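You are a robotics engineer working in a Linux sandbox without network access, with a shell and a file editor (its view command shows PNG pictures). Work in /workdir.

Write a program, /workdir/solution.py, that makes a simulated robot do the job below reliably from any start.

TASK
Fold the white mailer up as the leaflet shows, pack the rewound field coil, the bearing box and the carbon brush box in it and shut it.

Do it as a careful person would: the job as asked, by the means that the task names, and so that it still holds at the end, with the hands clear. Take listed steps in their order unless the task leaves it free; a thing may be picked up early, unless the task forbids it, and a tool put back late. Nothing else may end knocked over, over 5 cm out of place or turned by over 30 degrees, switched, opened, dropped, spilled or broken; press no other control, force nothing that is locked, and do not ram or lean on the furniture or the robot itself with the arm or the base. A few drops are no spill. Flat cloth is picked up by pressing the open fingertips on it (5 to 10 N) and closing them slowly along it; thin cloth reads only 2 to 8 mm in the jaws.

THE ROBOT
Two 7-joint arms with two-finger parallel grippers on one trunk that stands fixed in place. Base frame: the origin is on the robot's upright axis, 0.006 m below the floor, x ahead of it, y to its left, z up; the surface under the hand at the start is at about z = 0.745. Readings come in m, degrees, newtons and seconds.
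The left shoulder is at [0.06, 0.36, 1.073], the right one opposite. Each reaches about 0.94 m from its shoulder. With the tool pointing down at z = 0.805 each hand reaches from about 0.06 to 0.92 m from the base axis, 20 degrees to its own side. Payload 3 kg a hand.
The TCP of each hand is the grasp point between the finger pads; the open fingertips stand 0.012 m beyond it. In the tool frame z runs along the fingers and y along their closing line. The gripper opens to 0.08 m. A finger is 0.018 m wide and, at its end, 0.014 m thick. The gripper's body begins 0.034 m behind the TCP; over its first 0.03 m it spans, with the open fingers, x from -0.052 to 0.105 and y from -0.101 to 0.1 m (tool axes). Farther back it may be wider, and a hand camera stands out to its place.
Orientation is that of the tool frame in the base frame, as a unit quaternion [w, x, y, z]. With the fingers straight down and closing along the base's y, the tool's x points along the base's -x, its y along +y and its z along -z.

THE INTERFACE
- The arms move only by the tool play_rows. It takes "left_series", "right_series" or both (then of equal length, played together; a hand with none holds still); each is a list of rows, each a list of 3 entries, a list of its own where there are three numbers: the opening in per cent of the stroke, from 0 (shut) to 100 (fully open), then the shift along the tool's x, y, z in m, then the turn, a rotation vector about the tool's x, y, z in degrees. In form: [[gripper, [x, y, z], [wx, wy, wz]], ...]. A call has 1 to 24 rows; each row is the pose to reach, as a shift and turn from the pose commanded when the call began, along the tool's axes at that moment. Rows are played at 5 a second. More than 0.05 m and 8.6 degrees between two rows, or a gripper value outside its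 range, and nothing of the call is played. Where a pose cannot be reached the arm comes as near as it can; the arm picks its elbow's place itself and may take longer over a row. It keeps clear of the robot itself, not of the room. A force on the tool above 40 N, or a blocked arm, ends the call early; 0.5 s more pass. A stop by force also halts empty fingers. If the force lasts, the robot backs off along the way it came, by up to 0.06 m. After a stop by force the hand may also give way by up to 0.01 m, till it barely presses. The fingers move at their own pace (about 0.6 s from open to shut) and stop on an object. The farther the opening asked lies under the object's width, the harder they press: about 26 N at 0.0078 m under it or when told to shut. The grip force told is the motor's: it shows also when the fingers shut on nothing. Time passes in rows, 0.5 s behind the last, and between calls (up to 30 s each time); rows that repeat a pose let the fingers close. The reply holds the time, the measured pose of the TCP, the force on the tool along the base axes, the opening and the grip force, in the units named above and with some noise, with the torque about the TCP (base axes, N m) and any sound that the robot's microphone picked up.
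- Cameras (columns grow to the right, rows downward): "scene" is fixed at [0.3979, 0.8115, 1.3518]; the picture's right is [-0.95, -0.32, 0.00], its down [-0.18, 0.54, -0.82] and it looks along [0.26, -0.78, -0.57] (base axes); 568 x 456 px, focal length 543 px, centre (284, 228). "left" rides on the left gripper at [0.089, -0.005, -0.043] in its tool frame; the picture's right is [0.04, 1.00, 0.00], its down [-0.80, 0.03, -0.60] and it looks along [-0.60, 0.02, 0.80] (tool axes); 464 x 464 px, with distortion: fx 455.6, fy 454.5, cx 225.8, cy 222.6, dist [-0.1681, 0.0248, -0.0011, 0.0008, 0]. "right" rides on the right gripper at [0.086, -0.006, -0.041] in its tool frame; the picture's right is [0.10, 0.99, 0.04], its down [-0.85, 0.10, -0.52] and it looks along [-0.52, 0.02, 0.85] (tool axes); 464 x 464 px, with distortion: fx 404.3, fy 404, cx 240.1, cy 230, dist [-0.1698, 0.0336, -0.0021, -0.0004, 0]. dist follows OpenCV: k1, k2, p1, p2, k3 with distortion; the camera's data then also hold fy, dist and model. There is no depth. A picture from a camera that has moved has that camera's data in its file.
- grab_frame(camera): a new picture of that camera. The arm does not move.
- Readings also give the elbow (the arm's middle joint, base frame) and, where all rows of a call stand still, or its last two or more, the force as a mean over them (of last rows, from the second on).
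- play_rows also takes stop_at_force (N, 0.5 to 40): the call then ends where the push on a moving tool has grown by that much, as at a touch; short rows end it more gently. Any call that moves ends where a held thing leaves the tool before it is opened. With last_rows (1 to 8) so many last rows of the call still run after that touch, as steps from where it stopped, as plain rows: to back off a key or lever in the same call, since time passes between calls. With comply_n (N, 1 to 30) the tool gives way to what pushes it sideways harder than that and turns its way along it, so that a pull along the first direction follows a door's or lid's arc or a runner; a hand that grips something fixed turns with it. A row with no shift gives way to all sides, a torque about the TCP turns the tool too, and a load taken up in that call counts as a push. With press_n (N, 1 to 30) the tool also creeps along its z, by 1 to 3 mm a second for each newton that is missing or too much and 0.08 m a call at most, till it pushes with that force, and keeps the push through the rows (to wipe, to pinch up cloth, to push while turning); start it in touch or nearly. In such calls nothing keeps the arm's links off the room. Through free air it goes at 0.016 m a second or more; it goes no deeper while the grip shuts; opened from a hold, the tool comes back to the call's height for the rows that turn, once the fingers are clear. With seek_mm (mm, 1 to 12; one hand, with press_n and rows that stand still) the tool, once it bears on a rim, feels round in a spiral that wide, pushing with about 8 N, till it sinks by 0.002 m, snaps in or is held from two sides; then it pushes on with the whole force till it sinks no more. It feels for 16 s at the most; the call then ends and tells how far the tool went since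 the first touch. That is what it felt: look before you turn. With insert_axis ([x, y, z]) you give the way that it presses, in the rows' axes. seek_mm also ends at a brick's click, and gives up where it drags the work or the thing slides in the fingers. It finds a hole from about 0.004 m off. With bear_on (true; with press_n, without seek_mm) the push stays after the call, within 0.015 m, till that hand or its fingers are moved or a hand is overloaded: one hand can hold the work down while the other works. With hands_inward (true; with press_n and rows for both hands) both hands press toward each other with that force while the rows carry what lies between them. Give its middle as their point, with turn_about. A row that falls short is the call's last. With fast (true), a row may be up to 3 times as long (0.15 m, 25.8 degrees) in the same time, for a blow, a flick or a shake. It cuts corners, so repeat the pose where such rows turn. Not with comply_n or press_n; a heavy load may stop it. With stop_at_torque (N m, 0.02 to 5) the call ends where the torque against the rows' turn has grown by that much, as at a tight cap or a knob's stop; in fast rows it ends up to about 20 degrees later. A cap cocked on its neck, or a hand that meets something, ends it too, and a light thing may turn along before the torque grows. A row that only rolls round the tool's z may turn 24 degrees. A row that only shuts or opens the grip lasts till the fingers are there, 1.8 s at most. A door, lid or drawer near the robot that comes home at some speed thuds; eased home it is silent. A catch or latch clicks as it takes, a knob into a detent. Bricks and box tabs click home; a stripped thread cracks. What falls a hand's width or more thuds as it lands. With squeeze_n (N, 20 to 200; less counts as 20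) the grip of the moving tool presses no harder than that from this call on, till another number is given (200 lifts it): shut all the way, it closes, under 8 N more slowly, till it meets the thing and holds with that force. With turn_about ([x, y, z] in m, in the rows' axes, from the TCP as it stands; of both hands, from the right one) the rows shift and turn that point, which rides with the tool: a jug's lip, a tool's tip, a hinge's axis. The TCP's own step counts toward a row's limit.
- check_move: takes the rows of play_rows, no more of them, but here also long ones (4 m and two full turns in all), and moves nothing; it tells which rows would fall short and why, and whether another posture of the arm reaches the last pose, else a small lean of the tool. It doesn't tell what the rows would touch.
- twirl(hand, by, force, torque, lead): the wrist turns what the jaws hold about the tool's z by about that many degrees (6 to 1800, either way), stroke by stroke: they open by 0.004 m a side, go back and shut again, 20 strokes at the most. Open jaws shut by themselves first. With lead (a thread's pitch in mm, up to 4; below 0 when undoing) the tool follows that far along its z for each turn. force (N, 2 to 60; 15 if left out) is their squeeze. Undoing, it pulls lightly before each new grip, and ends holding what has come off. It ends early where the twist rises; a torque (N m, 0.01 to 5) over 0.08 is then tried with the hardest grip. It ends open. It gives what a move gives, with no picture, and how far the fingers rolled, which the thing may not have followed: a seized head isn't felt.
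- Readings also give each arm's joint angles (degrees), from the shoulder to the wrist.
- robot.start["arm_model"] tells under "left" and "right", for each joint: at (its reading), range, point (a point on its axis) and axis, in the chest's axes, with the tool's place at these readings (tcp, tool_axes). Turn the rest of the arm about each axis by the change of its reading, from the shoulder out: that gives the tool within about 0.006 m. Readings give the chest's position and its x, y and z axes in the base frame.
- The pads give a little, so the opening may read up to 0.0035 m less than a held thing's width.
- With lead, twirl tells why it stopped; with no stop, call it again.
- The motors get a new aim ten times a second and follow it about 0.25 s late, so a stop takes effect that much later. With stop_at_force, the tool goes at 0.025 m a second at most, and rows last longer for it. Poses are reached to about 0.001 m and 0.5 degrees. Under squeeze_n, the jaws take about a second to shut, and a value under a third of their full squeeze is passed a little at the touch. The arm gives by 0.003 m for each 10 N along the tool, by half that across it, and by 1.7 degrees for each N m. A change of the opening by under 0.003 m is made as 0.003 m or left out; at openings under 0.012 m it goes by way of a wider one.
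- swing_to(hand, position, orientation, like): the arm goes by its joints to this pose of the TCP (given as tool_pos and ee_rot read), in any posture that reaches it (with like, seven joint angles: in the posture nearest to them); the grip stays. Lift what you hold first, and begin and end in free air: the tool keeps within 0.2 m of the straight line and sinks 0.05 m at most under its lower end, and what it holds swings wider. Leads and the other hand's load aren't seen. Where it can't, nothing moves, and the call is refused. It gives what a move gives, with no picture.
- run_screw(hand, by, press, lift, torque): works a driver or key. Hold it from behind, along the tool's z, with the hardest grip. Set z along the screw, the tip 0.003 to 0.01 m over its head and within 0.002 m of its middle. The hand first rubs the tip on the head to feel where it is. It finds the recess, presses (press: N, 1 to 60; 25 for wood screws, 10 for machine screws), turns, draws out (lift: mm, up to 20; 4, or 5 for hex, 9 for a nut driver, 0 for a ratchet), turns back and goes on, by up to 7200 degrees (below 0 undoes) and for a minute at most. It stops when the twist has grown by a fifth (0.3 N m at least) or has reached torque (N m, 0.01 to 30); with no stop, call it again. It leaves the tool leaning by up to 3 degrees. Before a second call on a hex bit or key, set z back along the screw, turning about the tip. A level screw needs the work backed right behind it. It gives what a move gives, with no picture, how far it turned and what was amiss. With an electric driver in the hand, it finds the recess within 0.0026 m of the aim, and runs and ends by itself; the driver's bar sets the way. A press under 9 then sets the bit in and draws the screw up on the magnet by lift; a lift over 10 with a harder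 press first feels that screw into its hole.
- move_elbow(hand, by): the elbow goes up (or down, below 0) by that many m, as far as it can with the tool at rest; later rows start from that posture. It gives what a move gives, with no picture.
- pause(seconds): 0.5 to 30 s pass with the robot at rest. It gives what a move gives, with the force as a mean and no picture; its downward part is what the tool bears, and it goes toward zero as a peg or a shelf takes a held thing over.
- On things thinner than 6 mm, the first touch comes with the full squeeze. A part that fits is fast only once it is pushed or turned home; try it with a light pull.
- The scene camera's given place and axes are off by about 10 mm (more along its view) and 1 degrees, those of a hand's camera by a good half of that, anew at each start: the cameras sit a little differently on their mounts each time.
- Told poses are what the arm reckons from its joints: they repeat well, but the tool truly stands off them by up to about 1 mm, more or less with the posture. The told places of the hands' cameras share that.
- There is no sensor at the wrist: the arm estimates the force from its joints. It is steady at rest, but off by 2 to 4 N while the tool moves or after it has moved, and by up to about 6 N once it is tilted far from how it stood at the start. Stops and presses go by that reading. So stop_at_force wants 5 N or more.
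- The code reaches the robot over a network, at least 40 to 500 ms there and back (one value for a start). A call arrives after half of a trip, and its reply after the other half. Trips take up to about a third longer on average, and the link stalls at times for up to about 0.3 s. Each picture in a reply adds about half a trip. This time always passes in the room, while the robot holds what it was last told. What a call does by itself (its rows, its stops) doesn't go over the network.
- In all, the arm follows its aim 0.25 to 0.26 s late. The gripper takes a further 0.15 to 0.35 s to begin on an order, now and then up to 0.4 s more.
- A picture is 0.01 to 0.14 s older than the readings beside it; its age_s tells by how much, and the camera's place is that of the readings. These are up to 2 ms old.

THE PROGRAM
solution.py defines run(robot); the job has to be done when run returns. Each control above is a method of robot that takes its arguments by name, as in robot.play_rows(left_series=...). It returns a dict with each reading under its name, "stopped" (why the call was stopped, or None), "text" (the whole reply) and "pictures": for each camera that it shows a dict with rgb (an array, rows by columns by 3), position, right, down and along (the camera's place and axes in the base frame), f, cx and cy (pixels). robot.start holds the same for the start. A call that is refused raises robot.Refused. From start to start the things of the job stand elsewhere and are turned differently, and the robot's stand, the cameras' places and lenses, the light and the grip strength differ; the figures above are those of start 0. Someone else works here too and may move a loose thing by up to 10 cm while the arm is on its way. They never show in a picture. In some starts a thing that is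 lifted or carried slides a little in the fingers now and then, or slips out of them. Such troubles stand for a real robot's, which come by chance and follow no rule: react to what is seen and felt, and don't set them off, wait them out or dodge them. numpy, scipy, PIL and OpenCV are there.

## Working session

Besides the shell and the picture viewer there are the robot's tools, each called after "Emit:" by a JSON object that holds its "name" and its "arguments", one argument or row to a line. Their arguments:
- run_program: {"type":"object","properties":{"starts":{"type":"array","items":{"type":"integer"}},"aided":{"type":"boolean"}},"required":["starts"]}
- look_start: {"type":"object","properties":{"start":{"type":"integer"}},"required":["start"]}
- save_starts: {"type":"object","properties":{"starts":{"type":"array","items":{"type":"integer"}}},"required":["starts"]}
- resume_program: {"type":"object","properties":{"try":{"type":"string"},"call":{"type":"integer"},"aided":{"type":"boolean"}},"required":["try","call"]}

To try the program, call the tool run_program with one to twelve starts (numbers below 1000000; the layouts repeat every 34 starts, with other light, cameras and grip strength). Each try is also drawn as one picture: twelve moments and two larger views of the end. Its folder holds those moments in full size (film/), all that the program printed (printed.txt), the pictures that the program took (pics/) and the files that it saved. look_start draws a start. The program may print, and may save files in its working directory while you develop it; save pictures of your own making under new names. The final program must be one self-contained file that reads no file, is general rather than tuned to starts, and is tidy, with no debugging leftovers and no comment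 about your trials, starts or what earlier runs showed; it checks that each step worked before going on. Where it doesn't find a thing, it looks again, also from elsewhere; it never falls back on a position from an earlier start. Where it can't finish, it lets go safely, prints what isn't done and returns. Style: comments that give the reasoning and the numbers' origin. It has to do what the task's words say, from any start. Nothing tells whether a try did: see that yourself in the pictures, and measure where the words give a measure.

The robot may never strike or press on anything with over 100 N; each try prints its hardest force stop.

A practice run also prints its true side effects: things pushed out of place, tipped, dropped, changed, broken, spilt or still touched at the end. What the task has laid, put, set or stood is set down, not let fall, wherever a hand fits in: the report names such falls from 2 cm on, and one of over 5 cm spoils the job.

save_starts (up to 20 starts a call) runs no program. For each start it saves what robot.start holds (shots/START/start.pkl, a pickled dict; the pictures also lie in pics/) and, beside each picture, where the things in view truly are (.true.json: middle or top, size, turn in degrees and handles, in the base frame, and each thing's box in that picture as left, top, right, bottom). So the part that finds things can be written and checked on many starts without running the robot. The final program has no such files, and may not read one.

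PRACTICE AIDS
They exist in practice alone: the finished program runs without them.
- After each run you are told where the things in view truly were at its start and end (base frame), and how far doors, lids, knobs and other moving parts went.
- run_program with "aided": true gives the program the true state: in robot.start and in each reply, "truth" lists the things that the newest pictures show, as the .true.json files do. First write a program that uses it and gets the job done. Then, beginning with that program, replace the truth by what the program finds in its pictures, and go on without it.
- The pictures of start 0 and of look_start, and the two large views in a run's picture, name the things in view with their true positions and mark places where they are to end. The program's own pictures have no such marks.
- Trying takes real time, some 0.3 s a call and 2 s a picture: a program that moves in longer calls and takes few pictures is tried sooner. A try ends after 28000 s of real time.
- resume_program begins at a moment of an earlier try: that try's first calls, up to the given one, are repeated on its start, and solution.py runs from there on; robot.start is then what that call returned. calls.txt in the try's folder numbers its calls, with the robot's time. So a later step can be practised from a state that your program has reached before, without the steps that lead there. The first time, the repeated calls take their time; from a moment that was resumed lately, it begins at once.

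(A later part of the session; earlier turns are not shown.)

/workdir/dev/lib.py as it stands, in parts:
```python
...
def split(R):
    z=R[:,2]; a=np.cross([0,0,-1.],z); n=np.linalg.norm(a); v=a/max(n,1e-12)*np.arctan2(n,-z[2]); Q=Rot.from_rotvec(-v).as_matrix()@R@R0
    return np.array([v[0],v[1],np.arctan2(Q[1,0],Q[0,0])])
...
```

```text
truly, at the end (base frame, m): white mailer left wall top middle [0.531, 0.098, 0.805], turned to 89.6 degrees (shut 90.0, open 0.0); white mailer right wall top middle [0.544, -0.092, 0.805], turned to 88.9 degrees (shut 90.0, open 0.0); white mailer left lid wing middle [0.532, 0.089, 0.779], turned to 93.1 degrees (shut 90.0, open 0.0); white mailer right lid wing middle [0.543, -0.083, 0.779], turned to 90.4 degrees (shut 90.0, open 0.0); white mailer left outer wall middle [0.531, 0.102, 0.774], turned to 89.6 degrees (shut 90.0, open 0.0); white mailer right outer wall middle [0.544, -0.095, 0.774], turned to 89.6 degrees (shut 90.0, open 0.0); white mailer left inner wall middle [0.531, 0.095, 0.774], turned to 89.7 degrees (shut 90.0, open 0.0); white mailer right inner wall middle [0.543, -0.088, 0.774], turned to 90.4 degrees (shut 90.0, open 0.0); white mailer lid middle [0.538, 0.003, 0.803], turned to 91.0 degrees (shut 90.0, open 0.0); white mailer front wall middle [0.476, -0.001, 0.773], turned to 89.2 degrees (shut 90.0, open 0.0); white mailer tuck flap middle [0.479, 0.0, 0.773], turned to 88.6 degrees (shut 90.0, open 0.0); white mailer back wall middle [0.598, 0.008, 0.774], turned to 91.2 degrees (shut 90.0, open 0.0)
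truly, parts that move: white mailer left inner wall turns from 90 (shut) to 0 (open) degrees: -0 at the start, -0 to 109.3 on the way, 89.7 at the end; white mailer left front ear turns from 90 (shut) to 0 (open) degrees: -0 at the start, -0.5 to 160.5 on the way, 89.5 at the end; white mailer left wall top turns from 90 (shut) to 0 (open) degrees: -0 at the start, -0.1 to 99.3 on the way, 89.6 at the end; white mailer left outer wall turns from 90 (shut) to 0 (open) degrees: -0 at the start, -3.8 to 90.4 on the way, 89.6 at the end; white mailer right inner wall turns from 90 (shut) to 0 (open) degrees: -0 at the start, -0 to 109.7 on the way, 90.4 at the end; white mailer right wall top turns from 90 (shut) to 0 (open) degrees: -0 at the start, -0.1 to 99.4 on the way, 88.9 at the end; white mailer right back ear turns from 90 (shut) to 0 (open) degrees: 0 at the start, -1.1 to 136.4 on the way, 89.6 at the end; white mailer right outer wall turns from 90 (shut) to 0 (open) degrees: 0 at the start, -0.3 to 92.6 on the way, 89.6 at the end
While making room where the rewound field coil lies: the right hand does not hold the rewound field coil
The mailer is folded, packed and shut.

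start 30: the program ran to its end; ended at 888 s after 382 calls; force stops 0; side effects: none; picture: runs/112_start30/film.png
truly, at the start (base frame, m): white mailer middle [0.6, -0.056, 0.744], turned 71.0 degrees; rewound field coil middle [0.831, -0.275, 0.752], turned -26.0 degrees; white mailer inside top [0.596, -0.055, 0.746], turned 71.0 degrees; bearing box middle [0.501, -0.301, 0.751], turned 161.0 degrees; carbon brush box middle [0.753, 0.348, 0.752], turned -21.0 degrees; white mailer right lid wing middle [0.461, 0.109, 0.744], turned to 0.0 degrees (shut 90.0, open 0.0); white mailer right back ear middle [0.554, 0.089, 0.744], turned to -0.0 degrees (shut 90.0, open 0.0); white mailer left inner wall middle [0.535, -0.245, 0.744], turned to -0.0 degrees (shut 90.0, open 0.0); white mailer lid middle [0.426, 0.004, 0.744], turned to -0.1 degrees (shut 90.0, open 0.0); white mailer left wall top middle [0.546, -0.212, 0.744], turned to -0.0 degrees (shut 90.0, open 0.0); white mailer right wall top middle [0.654, 0.099, 0.744], turned to -0.0 degrees (shut 90.0, open 0.0); white mailer right inner wall middle [0.665, 0.132, 0.744], turned to -0.0 degrees (shut 90.0, open 0.0); white mailer right outer wall middle [0.643, 0.066, 0.744], turned to -0.1 degrees (shut 90.0, open 0.0); white mailer back wall middle [0.512, -0.026, 0.744], turned to -0.0 degrees (shut 90.0, open 0.0); white mailer left front ear middle [0.646, -0.202, 0.744], turned to 0.0 degrees (shut 90.0, open 0.0); white mailer left outer wall middle [0.557, -0.179, 0.744], turned to 0.0 degrees (shut 90.0, open 0.0)
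truly, at the end (base frame, m): white mailer left wall top middle [0.516, 0.098, 0.807], turned to 90.0 degrees (shut 90.0, open 0.0); white mailer right wall top middle [0.528, -0.092, 0.807], turned to 89.4 degrees (shut 90.0, open 0.0); white mailer left lid wing middle [0.516, 0.089, 0.781], turned to 93.5 degrees (shut 90.0, open 0.0); white mailer right lid wing middle [0.527, -0.084, 0.781], turned to 89.1 degrees (shut 90.0, open 0.0); white mailer left outer wall middle [0.515, 0.102, 0.776], turned to 89.6 degrees (shut 90.0, open 0.0); white mailer right outer wall middle [0.528, -0.095, 0.776], turned to 89.6 degrees (shut 90.0, open 0.0); white mailer left inner wall middle [0.516, 0.095, 0.776], turned to 89.3 degrees (shut 90.0, open 0.0); white mailer right inner wall middle [0.527, -0.088, 0.776], turned to 90.0 degrees (shut 90.0, open 0.0); white mailer lid middle [0.522, 0.003, 0.805], turned to 91.0 degrees (shut 90.0, open 0.0); white mailer front wall middle [0.46, -0.001, 0.775], turned to 89.2 degrees (shut 90.0, open 0.0); white mailer tuck flap middle [0.463, 0.0, 0.775], turned to 88.6 degrees (shut 90.0, open 0.0); white mailer back wall middle [0.582, 0.007, 0.776], turned to 91.2 degrees (shut 90.0, open 0.0)
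truly, parts that move: white mailer right lid wing turns from 90 (shut) to 0 (open) degrees: 0 at the start, 0 to 172 on the way, 89.1 at the end; white mailer right back ear turns from 90 (shut) to 0 (open) degrees: -0 at the start, -0.2 to 135.6 on the way, 89.6 at the end; white mailer left inner wall turns from 90 (shut) to 0 (open) degrees: -0 at the start, -0 to 108.3 on the way, 89.3 at the end; white mailer lid turns from 90 (shut) to 0 (open) degrees: -0.1 at the start, -0.6 to 91 on the way, 91 at the end; white mailer left wall top turns from 90 (shut) to 0 (open) degrees: -0 at the start, -0.1 to 99.3 on the way, 90 at the end; white mailer right wall top turns from 90 (shut) to 0 (open) degrees: -0 at the start, -0.1 to 99.2 on the way, 89.4 at the end; white mailer right inner wall turns from 90 (shut) to 0 (open) degrees: -0 at the start, -0 to 108.8 on the way, 90 at the end; white mailer right outer wall turns from 90 (shut) to 0 (open) degrees: -0.1 at the start, -0.2 to 91.6 on the way, 89.6 at the end
While packing the carbon brush box: stopped in row 23 (left hand): the held thing left the tool; the commanded pose is now the measured one
The mailer is folded, packed and shut.

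start 31: the program ran to its end; ended at 817 s after 346 calls; force stops 0; side effects: none; picture: runs/112_start31/film.png
truly, at the start (base frame, m): white mailer middle [0.607, 0.234, 0.736], turned -90.0 degrees; rewound field coil middle [0.758, 0.53, 0.744], turned 158.0 degrees; white mailer inside top [0.611, 0.234, 0.737], turned -90.0 degrees; bearing box middle [0.762, -0.125, 0.743], turned -38.0 degrees; carbon brush box middle [0.59, -0.082, 0.743], turned -121.0 degrees; white mailer left front ear middle [0.516, 0.356, 0.736], turned to -0.0 degrees (shut 90.0, open 0.0); white mailer left inner wall middle [0.608, 0.433, 0.736], turned to 0.0 degrees (shut 90.0, open 0.0); white mailer left wall top middle [0.608, 0.398, 0.736], turned to 0.0 degrees (shut 90.0, open 0.0); white mailer left outer wall middle [0.608, 0.364, 0.736], turned to 0.0 degrees (shut 90.0, open 0.0); white mailer front wall middle [0.515, 0.234, 0.736], turned to 0.0 degrees (shut 90.0, open 0.0); white mailer right inner wall middle [0.607, 0.034, 0.736], turned to 0.0 degrees (shut 90.0, open 0.0); white mailer left back ear middle [0.699, 0.356, 0.736], turned to 0.0 degrees (shut 90.0, open 0.0); white mailer right front ear middle [0.515, 0.111, 0.736], turned to -0.0 degrees (shut 90.0, open 0.0); white mailer right wall top middle [0.607, 0.069, 0.736], turned to 0.0 degrees (shut 90.0, open 0.0); white mailer right outer wall middle [0.607, 0.104, 0.736], turned to 0.0 degrees (shut 90.0, open 0.0); white mailer back wall middle [0.7, 0.233, 0.736], turned to -0.0 degrees (shut 90.0, open 0.0)
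truly, at the end (base frame, m): white mailer left wall top middle [0.556, 0.099, 0.799], turned to 89.8 degrees (shut 90.0, open 0.0); white mailer right wall top middle [0.569, -0.091, 0.799], turned to 89.6 degrees (shut 90.0, open 0.0); white mailer left lid wing middle [0.557, 0.089, 0.773], turned to 93.4 degrees (shut 90.0, open 0.0); white mailer right lid wing middle [0.569, -0.084, 0.773], turned to 89.1 degrees (shut 90.0, open 0.0); white mailer left outer wall middle [0.555, 0.102, 0.768], turned to 89.6 degrees (shut 90.0, open 0.0); white mailer right outer wall middle [0.569, -0.095, 0.768], turned to 89.6 degrees (shut 90.0, open 0.0); white mailer left inner wall middle [0.556, 0.095, 0.768], turned to 89.5 degrees (shut 90.0, open 0.0); white mailer right inner wall middle [0.569, -0.088, 0.768], turned to 89.8 degrees (shut 90.0, open 0.0); white mailer lid middle [0.563, 0.004, 0.797], turned to 91.0 degrees (shut 90.0, open 0.0); white mailer front wall middle [0.5, -0.001, 0.767], turned to 89.2 degrees (shut 90.0, open 0.0); white mailer tuck flap middle [0.503, 0.0, 0.766], turned to 88.6 degrees (shut 90.0, open 0.0); white mailer back wall middle [0.623, 0.008, 0.768], turned to 91.2 degrees (shut 90.0, open 0.0)
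truly, parts that move: white mailer left front ear turns from 90 (shut) to 0 (open) degrees: -0 at the start, -0.2 to 160.7 on the way, 89.5 at the end; white mailer left inner wall turns from 90 (shut) to 0 (open) degrees: 0 at the start, 0 to 107.6 on the way, 89.5 at the end; white mailer left wall top turns from 90 (shut) to 0 (open) degrees: 0 at the start, -0.1 to 99.3 on the way, 89.8 at the end; white mailer left outer wall turns from 90 (shut) to 0 (open) degrees: 0 at the start, -1.4 to 90.4 on the way, 89.6 at the end; white mailer front wall turns from 90 (shut) to 0 (open) degrees: 0 at the start, 0 to 133.1 on the way, 89.2 at the end; white mailer right inner wall turns from 90 (shut) to 0 (open) degrees: 0 at the start, 0 to 109 on the way, 89.8 at the end; white mailer left back ear turns from 90 (shut) to 0 (open) degrees: 0 at the start, 0 to 160 on the way, 89.6 at the end; white mailer right front ear turns from 90 (shut) to 0 (open) degrees: -0 at the start, -0.1 to 133.8 on the way, 89.5 at the end
While packing the bearing box: the right hand does not hold the bearing box
The mailer is folded, packed and shut.

start 32: the program ran to its end; ended at 858 s after 360 calls; force stops 0; side effects: none; picture: runs/112_start32/film.png
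truly, at the start (base frame, m): white mailer middle [0.56, -0.009, 0.75], turned -106.0 degrees; rewound field coil middle [0.604, 0.396, 0.757], turned 100.0 degrees; white mailer inside top [0.564, -0.01, 0.751], turned -106.0 degrees; bearing box middle [0.737, -0.306, 0.757], turned 159.0 degrees; carbon brush box middle [0.766, -0.231, 0.758], turned 49.0 degrees; white mailer left inner wall middle [0.615, 0.182, 0.75], turned to 0.0 degrees (shut 90.0, open 0.0); white mailer left wall top middle [0.605, 0.149, 0.75], turned to 0.0 degrees (shut 90.0, open 0.0); white mailer left outer wall middle [0.596, 0.116, 0.75], turned to 0.0 degrees (shut 90.0, open 0.0); white mailer left back ear middle [0.682, 0.083, 0.75], turned to 0.0 degrees (shut 90.0, open 0.0); white mailer left front ear middle [0.505, 0.134, 0.75], turned to -0.0 degrees (shut 90.0, open 0.0); white mailer right inner wall middle [0.505, -0.201, 0.75], turned to 0.0 degrees (shut 90.0, open 0.0); white mailer right wall top middle [0.515, -0.168, 0.75], turned to 0.0 degrees (shut 90.0, open 0.0); white mailer left lid wing middle [0.769, 0.046, 0.75], turned to 0.0 degrees (shut 90.0, open 0.0); white mailer right outer wall middle [0.524, -0.134, 0.75], turned to 0.0 degrees (shut 90.0, open 0.0); white mailer right back ear middle [0.614, -0.152, 0.75], turned to 0.0 degrees (shut 90.0, open 0.0); white mailer back wall middle [0.649, -0.035, 0.75], turned to -0.0 degrees (shut 90.0, open 0.0)
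truly, at the end (base frame, m): white mailer left wall top middle [0.541, 0.103, 0.813], turned to 90.0 degrees (shut 90.0, open 0.0); white mailer right wall top middle [0.558, -0.086, 0.813], turned to 90.3 degrees (shut 90.0, open 0.0); white mailer left lid wing middle [0.542, 0.094, 0.787], turned to 93.6 degrees (shut 90.0, open 0.0); white mailer right lid wing middle [0.557, -0.079, 0.787], turned to 89.1 degrees (shut 90.0, open 0.0); white mailer left outer wall middle [0.541, 0.107, 0.782], turned to 89.6 degrees (shut 90.0, open 0.0); white mailer left inner wall middle [0.542, 0.1, 0.782], turned to 89.4 degrees (shut 90.0, open 0.0); white mailer right outer wall middle [0.558, -0.09, 0.782], turned to 89.6 degrees (shut 90.0, open 0.0); white mailer right inner wall middle [0.557, -0.083, 0.782], turned to 89.1 degrees (shut 90.0, open 0.0); white mailer lid middle [0.55, 0.009, 0.81], turned to 91.0 degrees (shut 90.0, open 0.0); white mailer front wall middle [0.488, 0.003, 0.781], turned to 89.2 degrees (shut 90.0, open 0.0); white mailer tuck flap middle [0.491, 0.003, 0.78], turned to 88.6 degrees (shut 90.0, open 0.0); white mailer back wall middle [0.61, 0.014, 0.781], turned to 91.2 degrees (shut 90.0, open 0.0)
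truly, parts that move: white mailer left inner wall turns from 90 (shut) to 0 (open) degrees: 0 at the start, 0 to 107.8 on the way, 89.4 at the end; white mailer left wall top turns from 90 (shut) to 0 (open) degrees: 0 at the start, -0.1 to 99.3 on the way, 90 at the end; white mailer left outer wall turns from 90 (shut) to 0 (open) degrees: 0 at the start, -4.6 to 90.4 on the way, 89.6 at the end; white mailer left back ear turns from 90 (shut) to 0 (open) degrees: 0 at the start, 0 to 160.3 on the way, 89.6 at the end; white mailer left front ear turns from 90 (shut) to 0 (open) degrees: -0 at the start, -0.1 to 160.4 on the way, 89.5 at the end; white mailer right inner wall turns from 90 (shut) to 0 (open) degrees: 0 at the start, 0 to 109.7 on the way, 89.1 at the end; white mailer right wall top turns from 90 (shut) to 0 (open) degrees: 0 at the start, -0.1 to 99.3 on the way, 90.3 at the end; white mailer left lid wing turns from 90 (shut) to 0 (open) degrees: 0 at the start, -0.1 to 172 on the way, 93.6 at the end
While packing the carbon brush box: the right hand does not hold the carbon brush box
The mailer is folded, packed and shut.

start 33: the program ran to its end; ended at 713 s after 336 calls; force stops 0; side effects: none; picture: runs/112_start33/film.png
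truly, at the start (base frame, m): white mailer middle [0.542, 0.174, 0.742], turned -125.0 degrees; rewound field coil middle [0.453, 0.426, 0.75], turned 71.0 degrees; white mailer inside top [0.545, 0.172, 0.744], turned -125.0 degrees; bearing box middle [0.508, -0.242, 0.749], turned -155.0 degrees; carbon brush box middle [0.737, -0.193, 0.749], turned -77.0 degrees; white mailer left front ear middle [0.536, 0.327, 0.742], turned to -0.0 degrees (shut 90.0, open 0.0); white mailer left outer wall middle [0.616, 0.281, 0.742], turned to 0.0 degrees (shut 90.0, open 0.0); white mailer left wall top middle [0.636, 0.31, 0.742], turned to 0.0 degrees (shut 90.0, open 0.0); white mailer left inner wall middle [0.655, 0.338, 0.742], turned to 0.0 degrees (shut 90.0, open 0.0); white mailer front wall middle [0.466, 0.227, 0.742], turned to 0.0 degrees (shut 90.0, open 0.0); white mailer left back ear middle [0.687, 0.223, 0.742], turned to 0.0 degrees (shut 90.0, open 0.0); white mailer back wall middle [0.619, 0.121, 0.742], turned to -0.0 degrees (shut 90.0, open 0.0); white mailer right front ear middle [0.397, 0.126, 0.742], turned to -0.0 degrees (shut 90.0, open 0.0); white mailer left lid wing middle [0.757, 0.16, 0.742], turned to 0.0 degrees (shut 90.0, open 0.0); white mailer right outer wall middle [0.468, 0.067, 0.742], turned to 0.0 degrees (shut 90.0, open 0.0); white mailer right lid wing middle [0.632, -0.022, 0.742], turned to 0.0 degrees (shut 90.0, open 0.0)
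truly, at the end (base frame, m): white mailer right wall top middle [0.506, -0.093, 0.805], turned to 88.5 degrees (shut 90.0, open 0.0); white mailer left wall top middle [0.49, 0.097, 0.805], turned to 90.1 degrees (shut 90.0, open 0.0); white mailer right lid wing middle [0.505, -0.085, 0.78], turned to 89.9 degrees (shut 90.0, open 0.0); white mailer left lid wing middle [0.491, 0.088, 0.78], turned to 92.4 degrees (shut 90.0, open 0.0); white mailer right outer wall middle [0.506, -0.096, 0.774], turned to 89.6 degrees (shut 90.0, open 0.0); white mailer left outer wall middle [0.489, 0.1, 0.774], turned to 89.6 degrees (shut 90.0, open 0.0); white mailer right inner wall middle [0.506, -0.089, 0.774], turned to 90.8 degrees (shut 90.0, open 0.0); white mailer left inner wall middle [0.49, 0.093, 0.774], turned to 89.3 degrees (shut 90.0, open 0.0); white mailer lid middle [0.498, 0.002, 0.803], turned to 90.5 degrees (shut 90.0, open 0.0); white mailer tuck flap middle [0.439, -0.003, 0.773], turned to 89.1 degrees (shut 90.0, open 0.0); white mailer front wall middle [0.436, -0.003, 0.773], turned to 89.2 degrees (shut 90.0, open 0.0); white mailer back wall middle [0.558, 0.007, 0.774], turned to 91.2 degrees (shut 90.0, open 0.0)
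truly, parts that move: white mailer left front ear turns from 90 (shut) to 0 (open) degrees: -0 at the start, -0.1 to 160.2 on the way, 89.5 at the end; white mailer left outer wall turns from 90 (shut) to 0 (open) degrees: 0 at the start, -1.2 to 90.4 on the way, 89.6 at the end; white mailer left wall top turns from 90 (shut) to 0 (open) degrees: 0 at the start, -0.1 to 99.3 on the way, 90.1 at the end; white mailer left inner wall turns from 90 (shut) to 0 (open) degrees: 0 at the start, 0 to 108.7 on the way, 89.3 at the end; white mailer front wall turns from 90 (shut) to 0 (open) degrees: 0 at the start, 0 to 133.3 on the way, 89.2 at the end; white mailer left back ear turns from 90 (shut) to 0 (open) degrees: 0 at the start, 0 to 160.7 on the way, 89.6 at the end; white mailer back wall turns from 90 (shut) to 0 (open) degrees: -0 at the start, -0 to 91.2 on the way, 91.2 at the end; white mailer right front ear turns from 90 (shut) to 0 (open) degrees: -0 at the start, -0 to 133.4 on the way, 89.5 at the end
The mailer is folded, packed and shut.
```

```bash
cd /workdir; cmp solution.py runs/112_start24/solution.py && echo same; ls runs/112_start30/pics | grep png | tail -14 | tr '\n' ' '; python3 - <<'E'
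import glob,cv2,numpy as np
a=[];b=[];c=[]
for d in sorted(glob.glob('runs/112_*')):
    p=sorted(glob.glob(d+'/pics/*.png'))
    for l,f in((a,p[-3]),(b,p[-1])):
        im=cv2.resize(cv2.imread(f),(320,320)); cv2.putText(im,d[-7:],(5,20),0,0.6,(0,0,255),2); l.append(im)
    im=cv2.imread(d+'/pics/000_scene.png')[0:340,0:260]; im=cv2.resize(im,None,fx=1.5,fy=1.5,interpolation=cv2.INTER_CUBIC); cv2.putText(im,d[-7:],(5,20),0,0.6,(0,0,255),2); c.append(im)
cv2.imwrite('tmp/a.png',np.vstack([np.hstack(a[:5]),np.hstack(b[:5]),np.hstack(a[5:]),np.hstack(b[5:])]))
cv2.imwrite('tmp/b.png',np.vstack([np.hstack(c[:5]),np.hstack(c[5:])]))
p=sorted(glob.glob('runs/112_start30/pics/*.png'))[-12:-2]
ims=[]
for f in p:
    im=cv2.resize(cv2.imread(f),(320,320)); cv2.putText(im,f.split('/')[-1],(5,20),0,0.6,(0,0,255),2); ims.append(im)
cv2.imwrite('tmp/c.png',np.vstack([np.hstack(ims[:5]),np.hstack(ims[5:])]))
E
```

```text
same
321_left.png 323_right.png 338_left.png 340_left.png 355_left.png 357_left.png 359_left.png 360_right.png 371_left.png 385_left.png 387_left.png 388_right.png 431_left.png 432_right.png 
```

View /workdir/tmp/a.png

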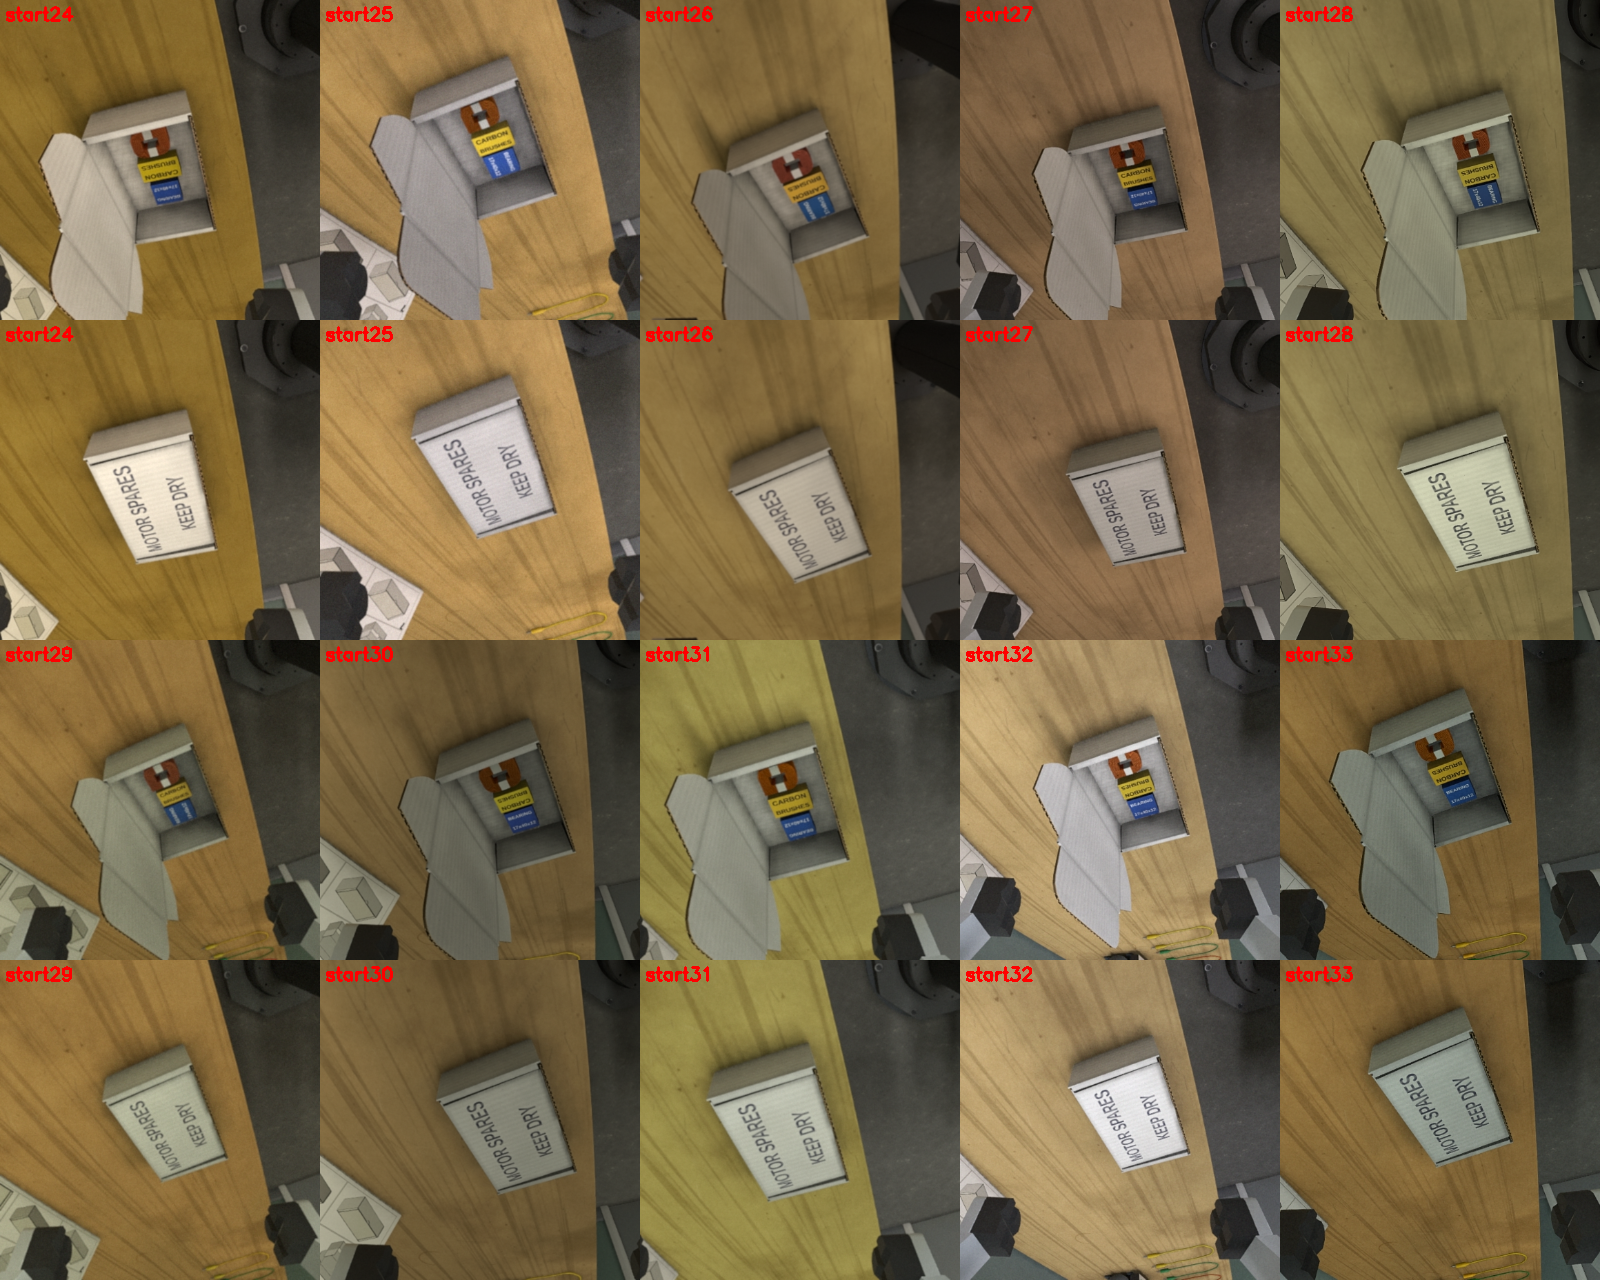

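View /workdir/tmp/b.png

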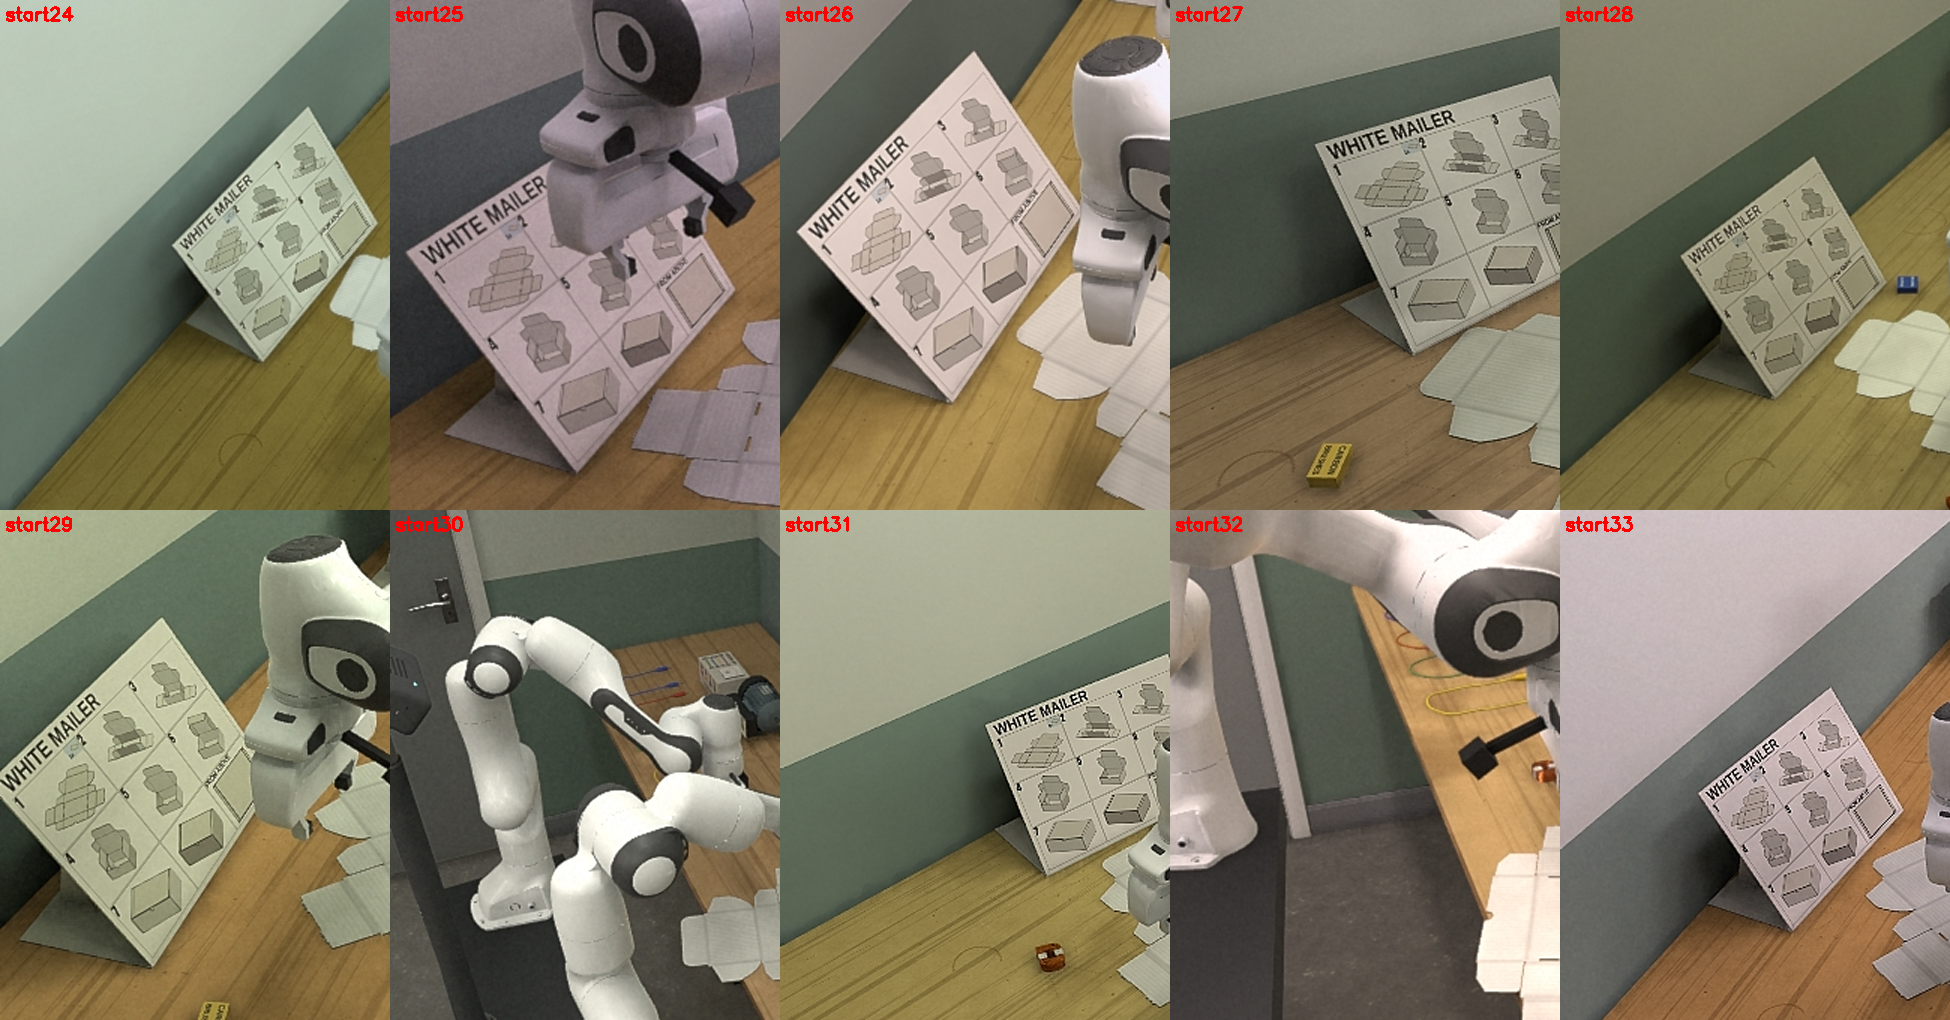

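View /workdir/tmp/c.png

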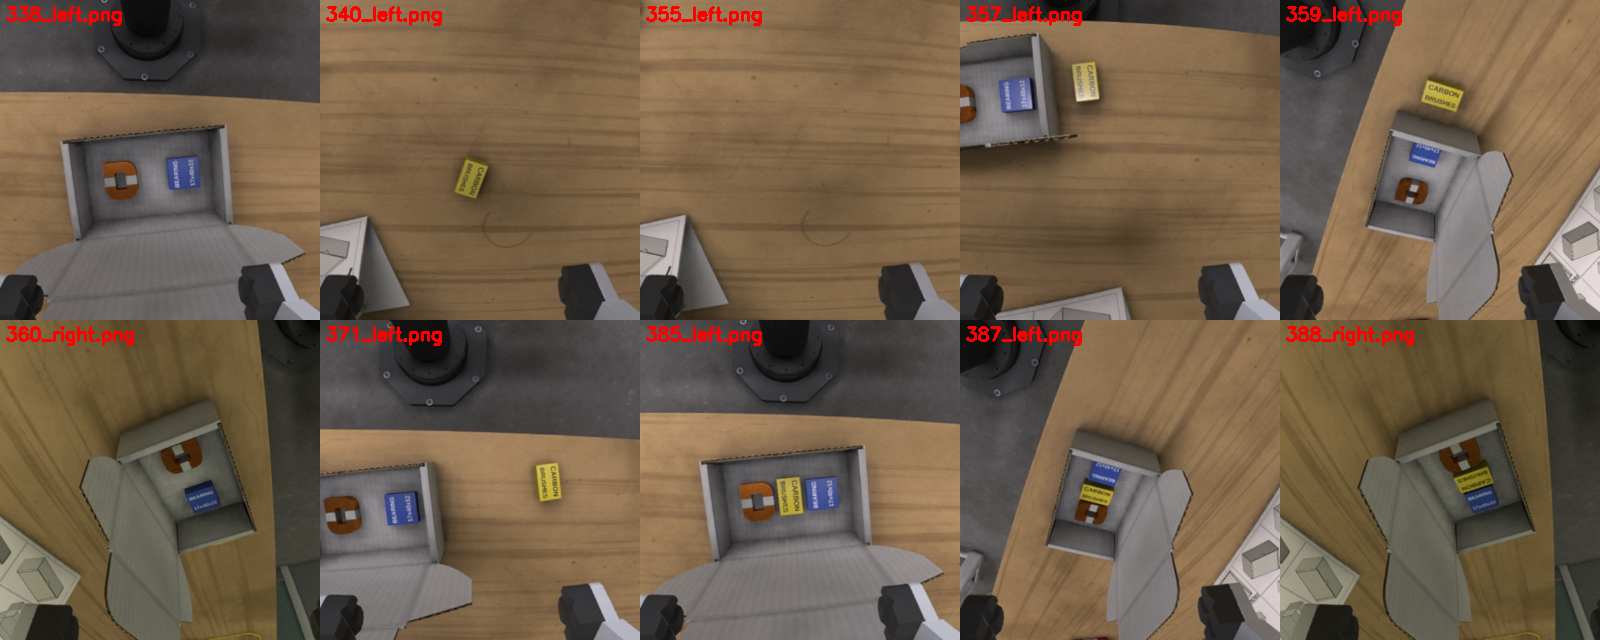

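```bash
cd /workdir && wc -l solution.py && md5sum solution.py dev/solution_112.py && python3 -c "import ast,sys;ast.parse(open('solution.py').read());print('parses')" && grep -nE "open\(|truth|pickle|imread|imwrite|np\.load|np\.save" solution.py; ls -d runs/112_* ; for d in runs/112_*; do echo "== $d"; tail -n 6 $d/printed.txt; done
```

```text
1566 solution.py
612b56265c4c0c70b94d996070762179  solution.py
612b56265c4c0c70b94d996070762179  dev/solution_112.py
parses
runs/112_start24
runs/112_start25
runs/112_start26
runs/112_start27
runs/112_start28
runs/112_start29
runs/112_start30
runs/112_start31
runs/112_start32
runs/112_start33
== runs/112_start24
While packing the rewound field coil: the left hand does not hold the rewound field coil
The mailer is folded, packed and shut.
== runs/112_start25
While packing the rewound field coil: the left hand does not hold the rewound field coil
The mailer is folded, packed and shut.
== runs/112_start26
The mailer is folded, packed and shut.
== runs/112_start27
While packing the bearing box: the right hand does not hold the bearing box
The mailer is folded, packed and shut.
== runs/112_start28
The mailer is folded, packed and shut.
== runs/112_start29
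While making room where the rewound field coil lies: the right hand does not hold the rewound field coil
The mailer is folded, packed and shut.
== runs/112_start30
While packing the carbon brush box: stopped in row 23 (left hand): the held thing left the tool; the commanded pose is now the measured one
The mailer is folded, packed and shut.
== runs/112_start31
While packing the bearing box: the right hand does not hold the bearing box
The mailer is folded, packed and shut.
== runs/112_start32
While packing the carbon brush box: the right hand does not hold the carbon brush box
The mailer is folded, packed and shut.
== runs/112_start33
The mailer is folded, packed and shut.
```

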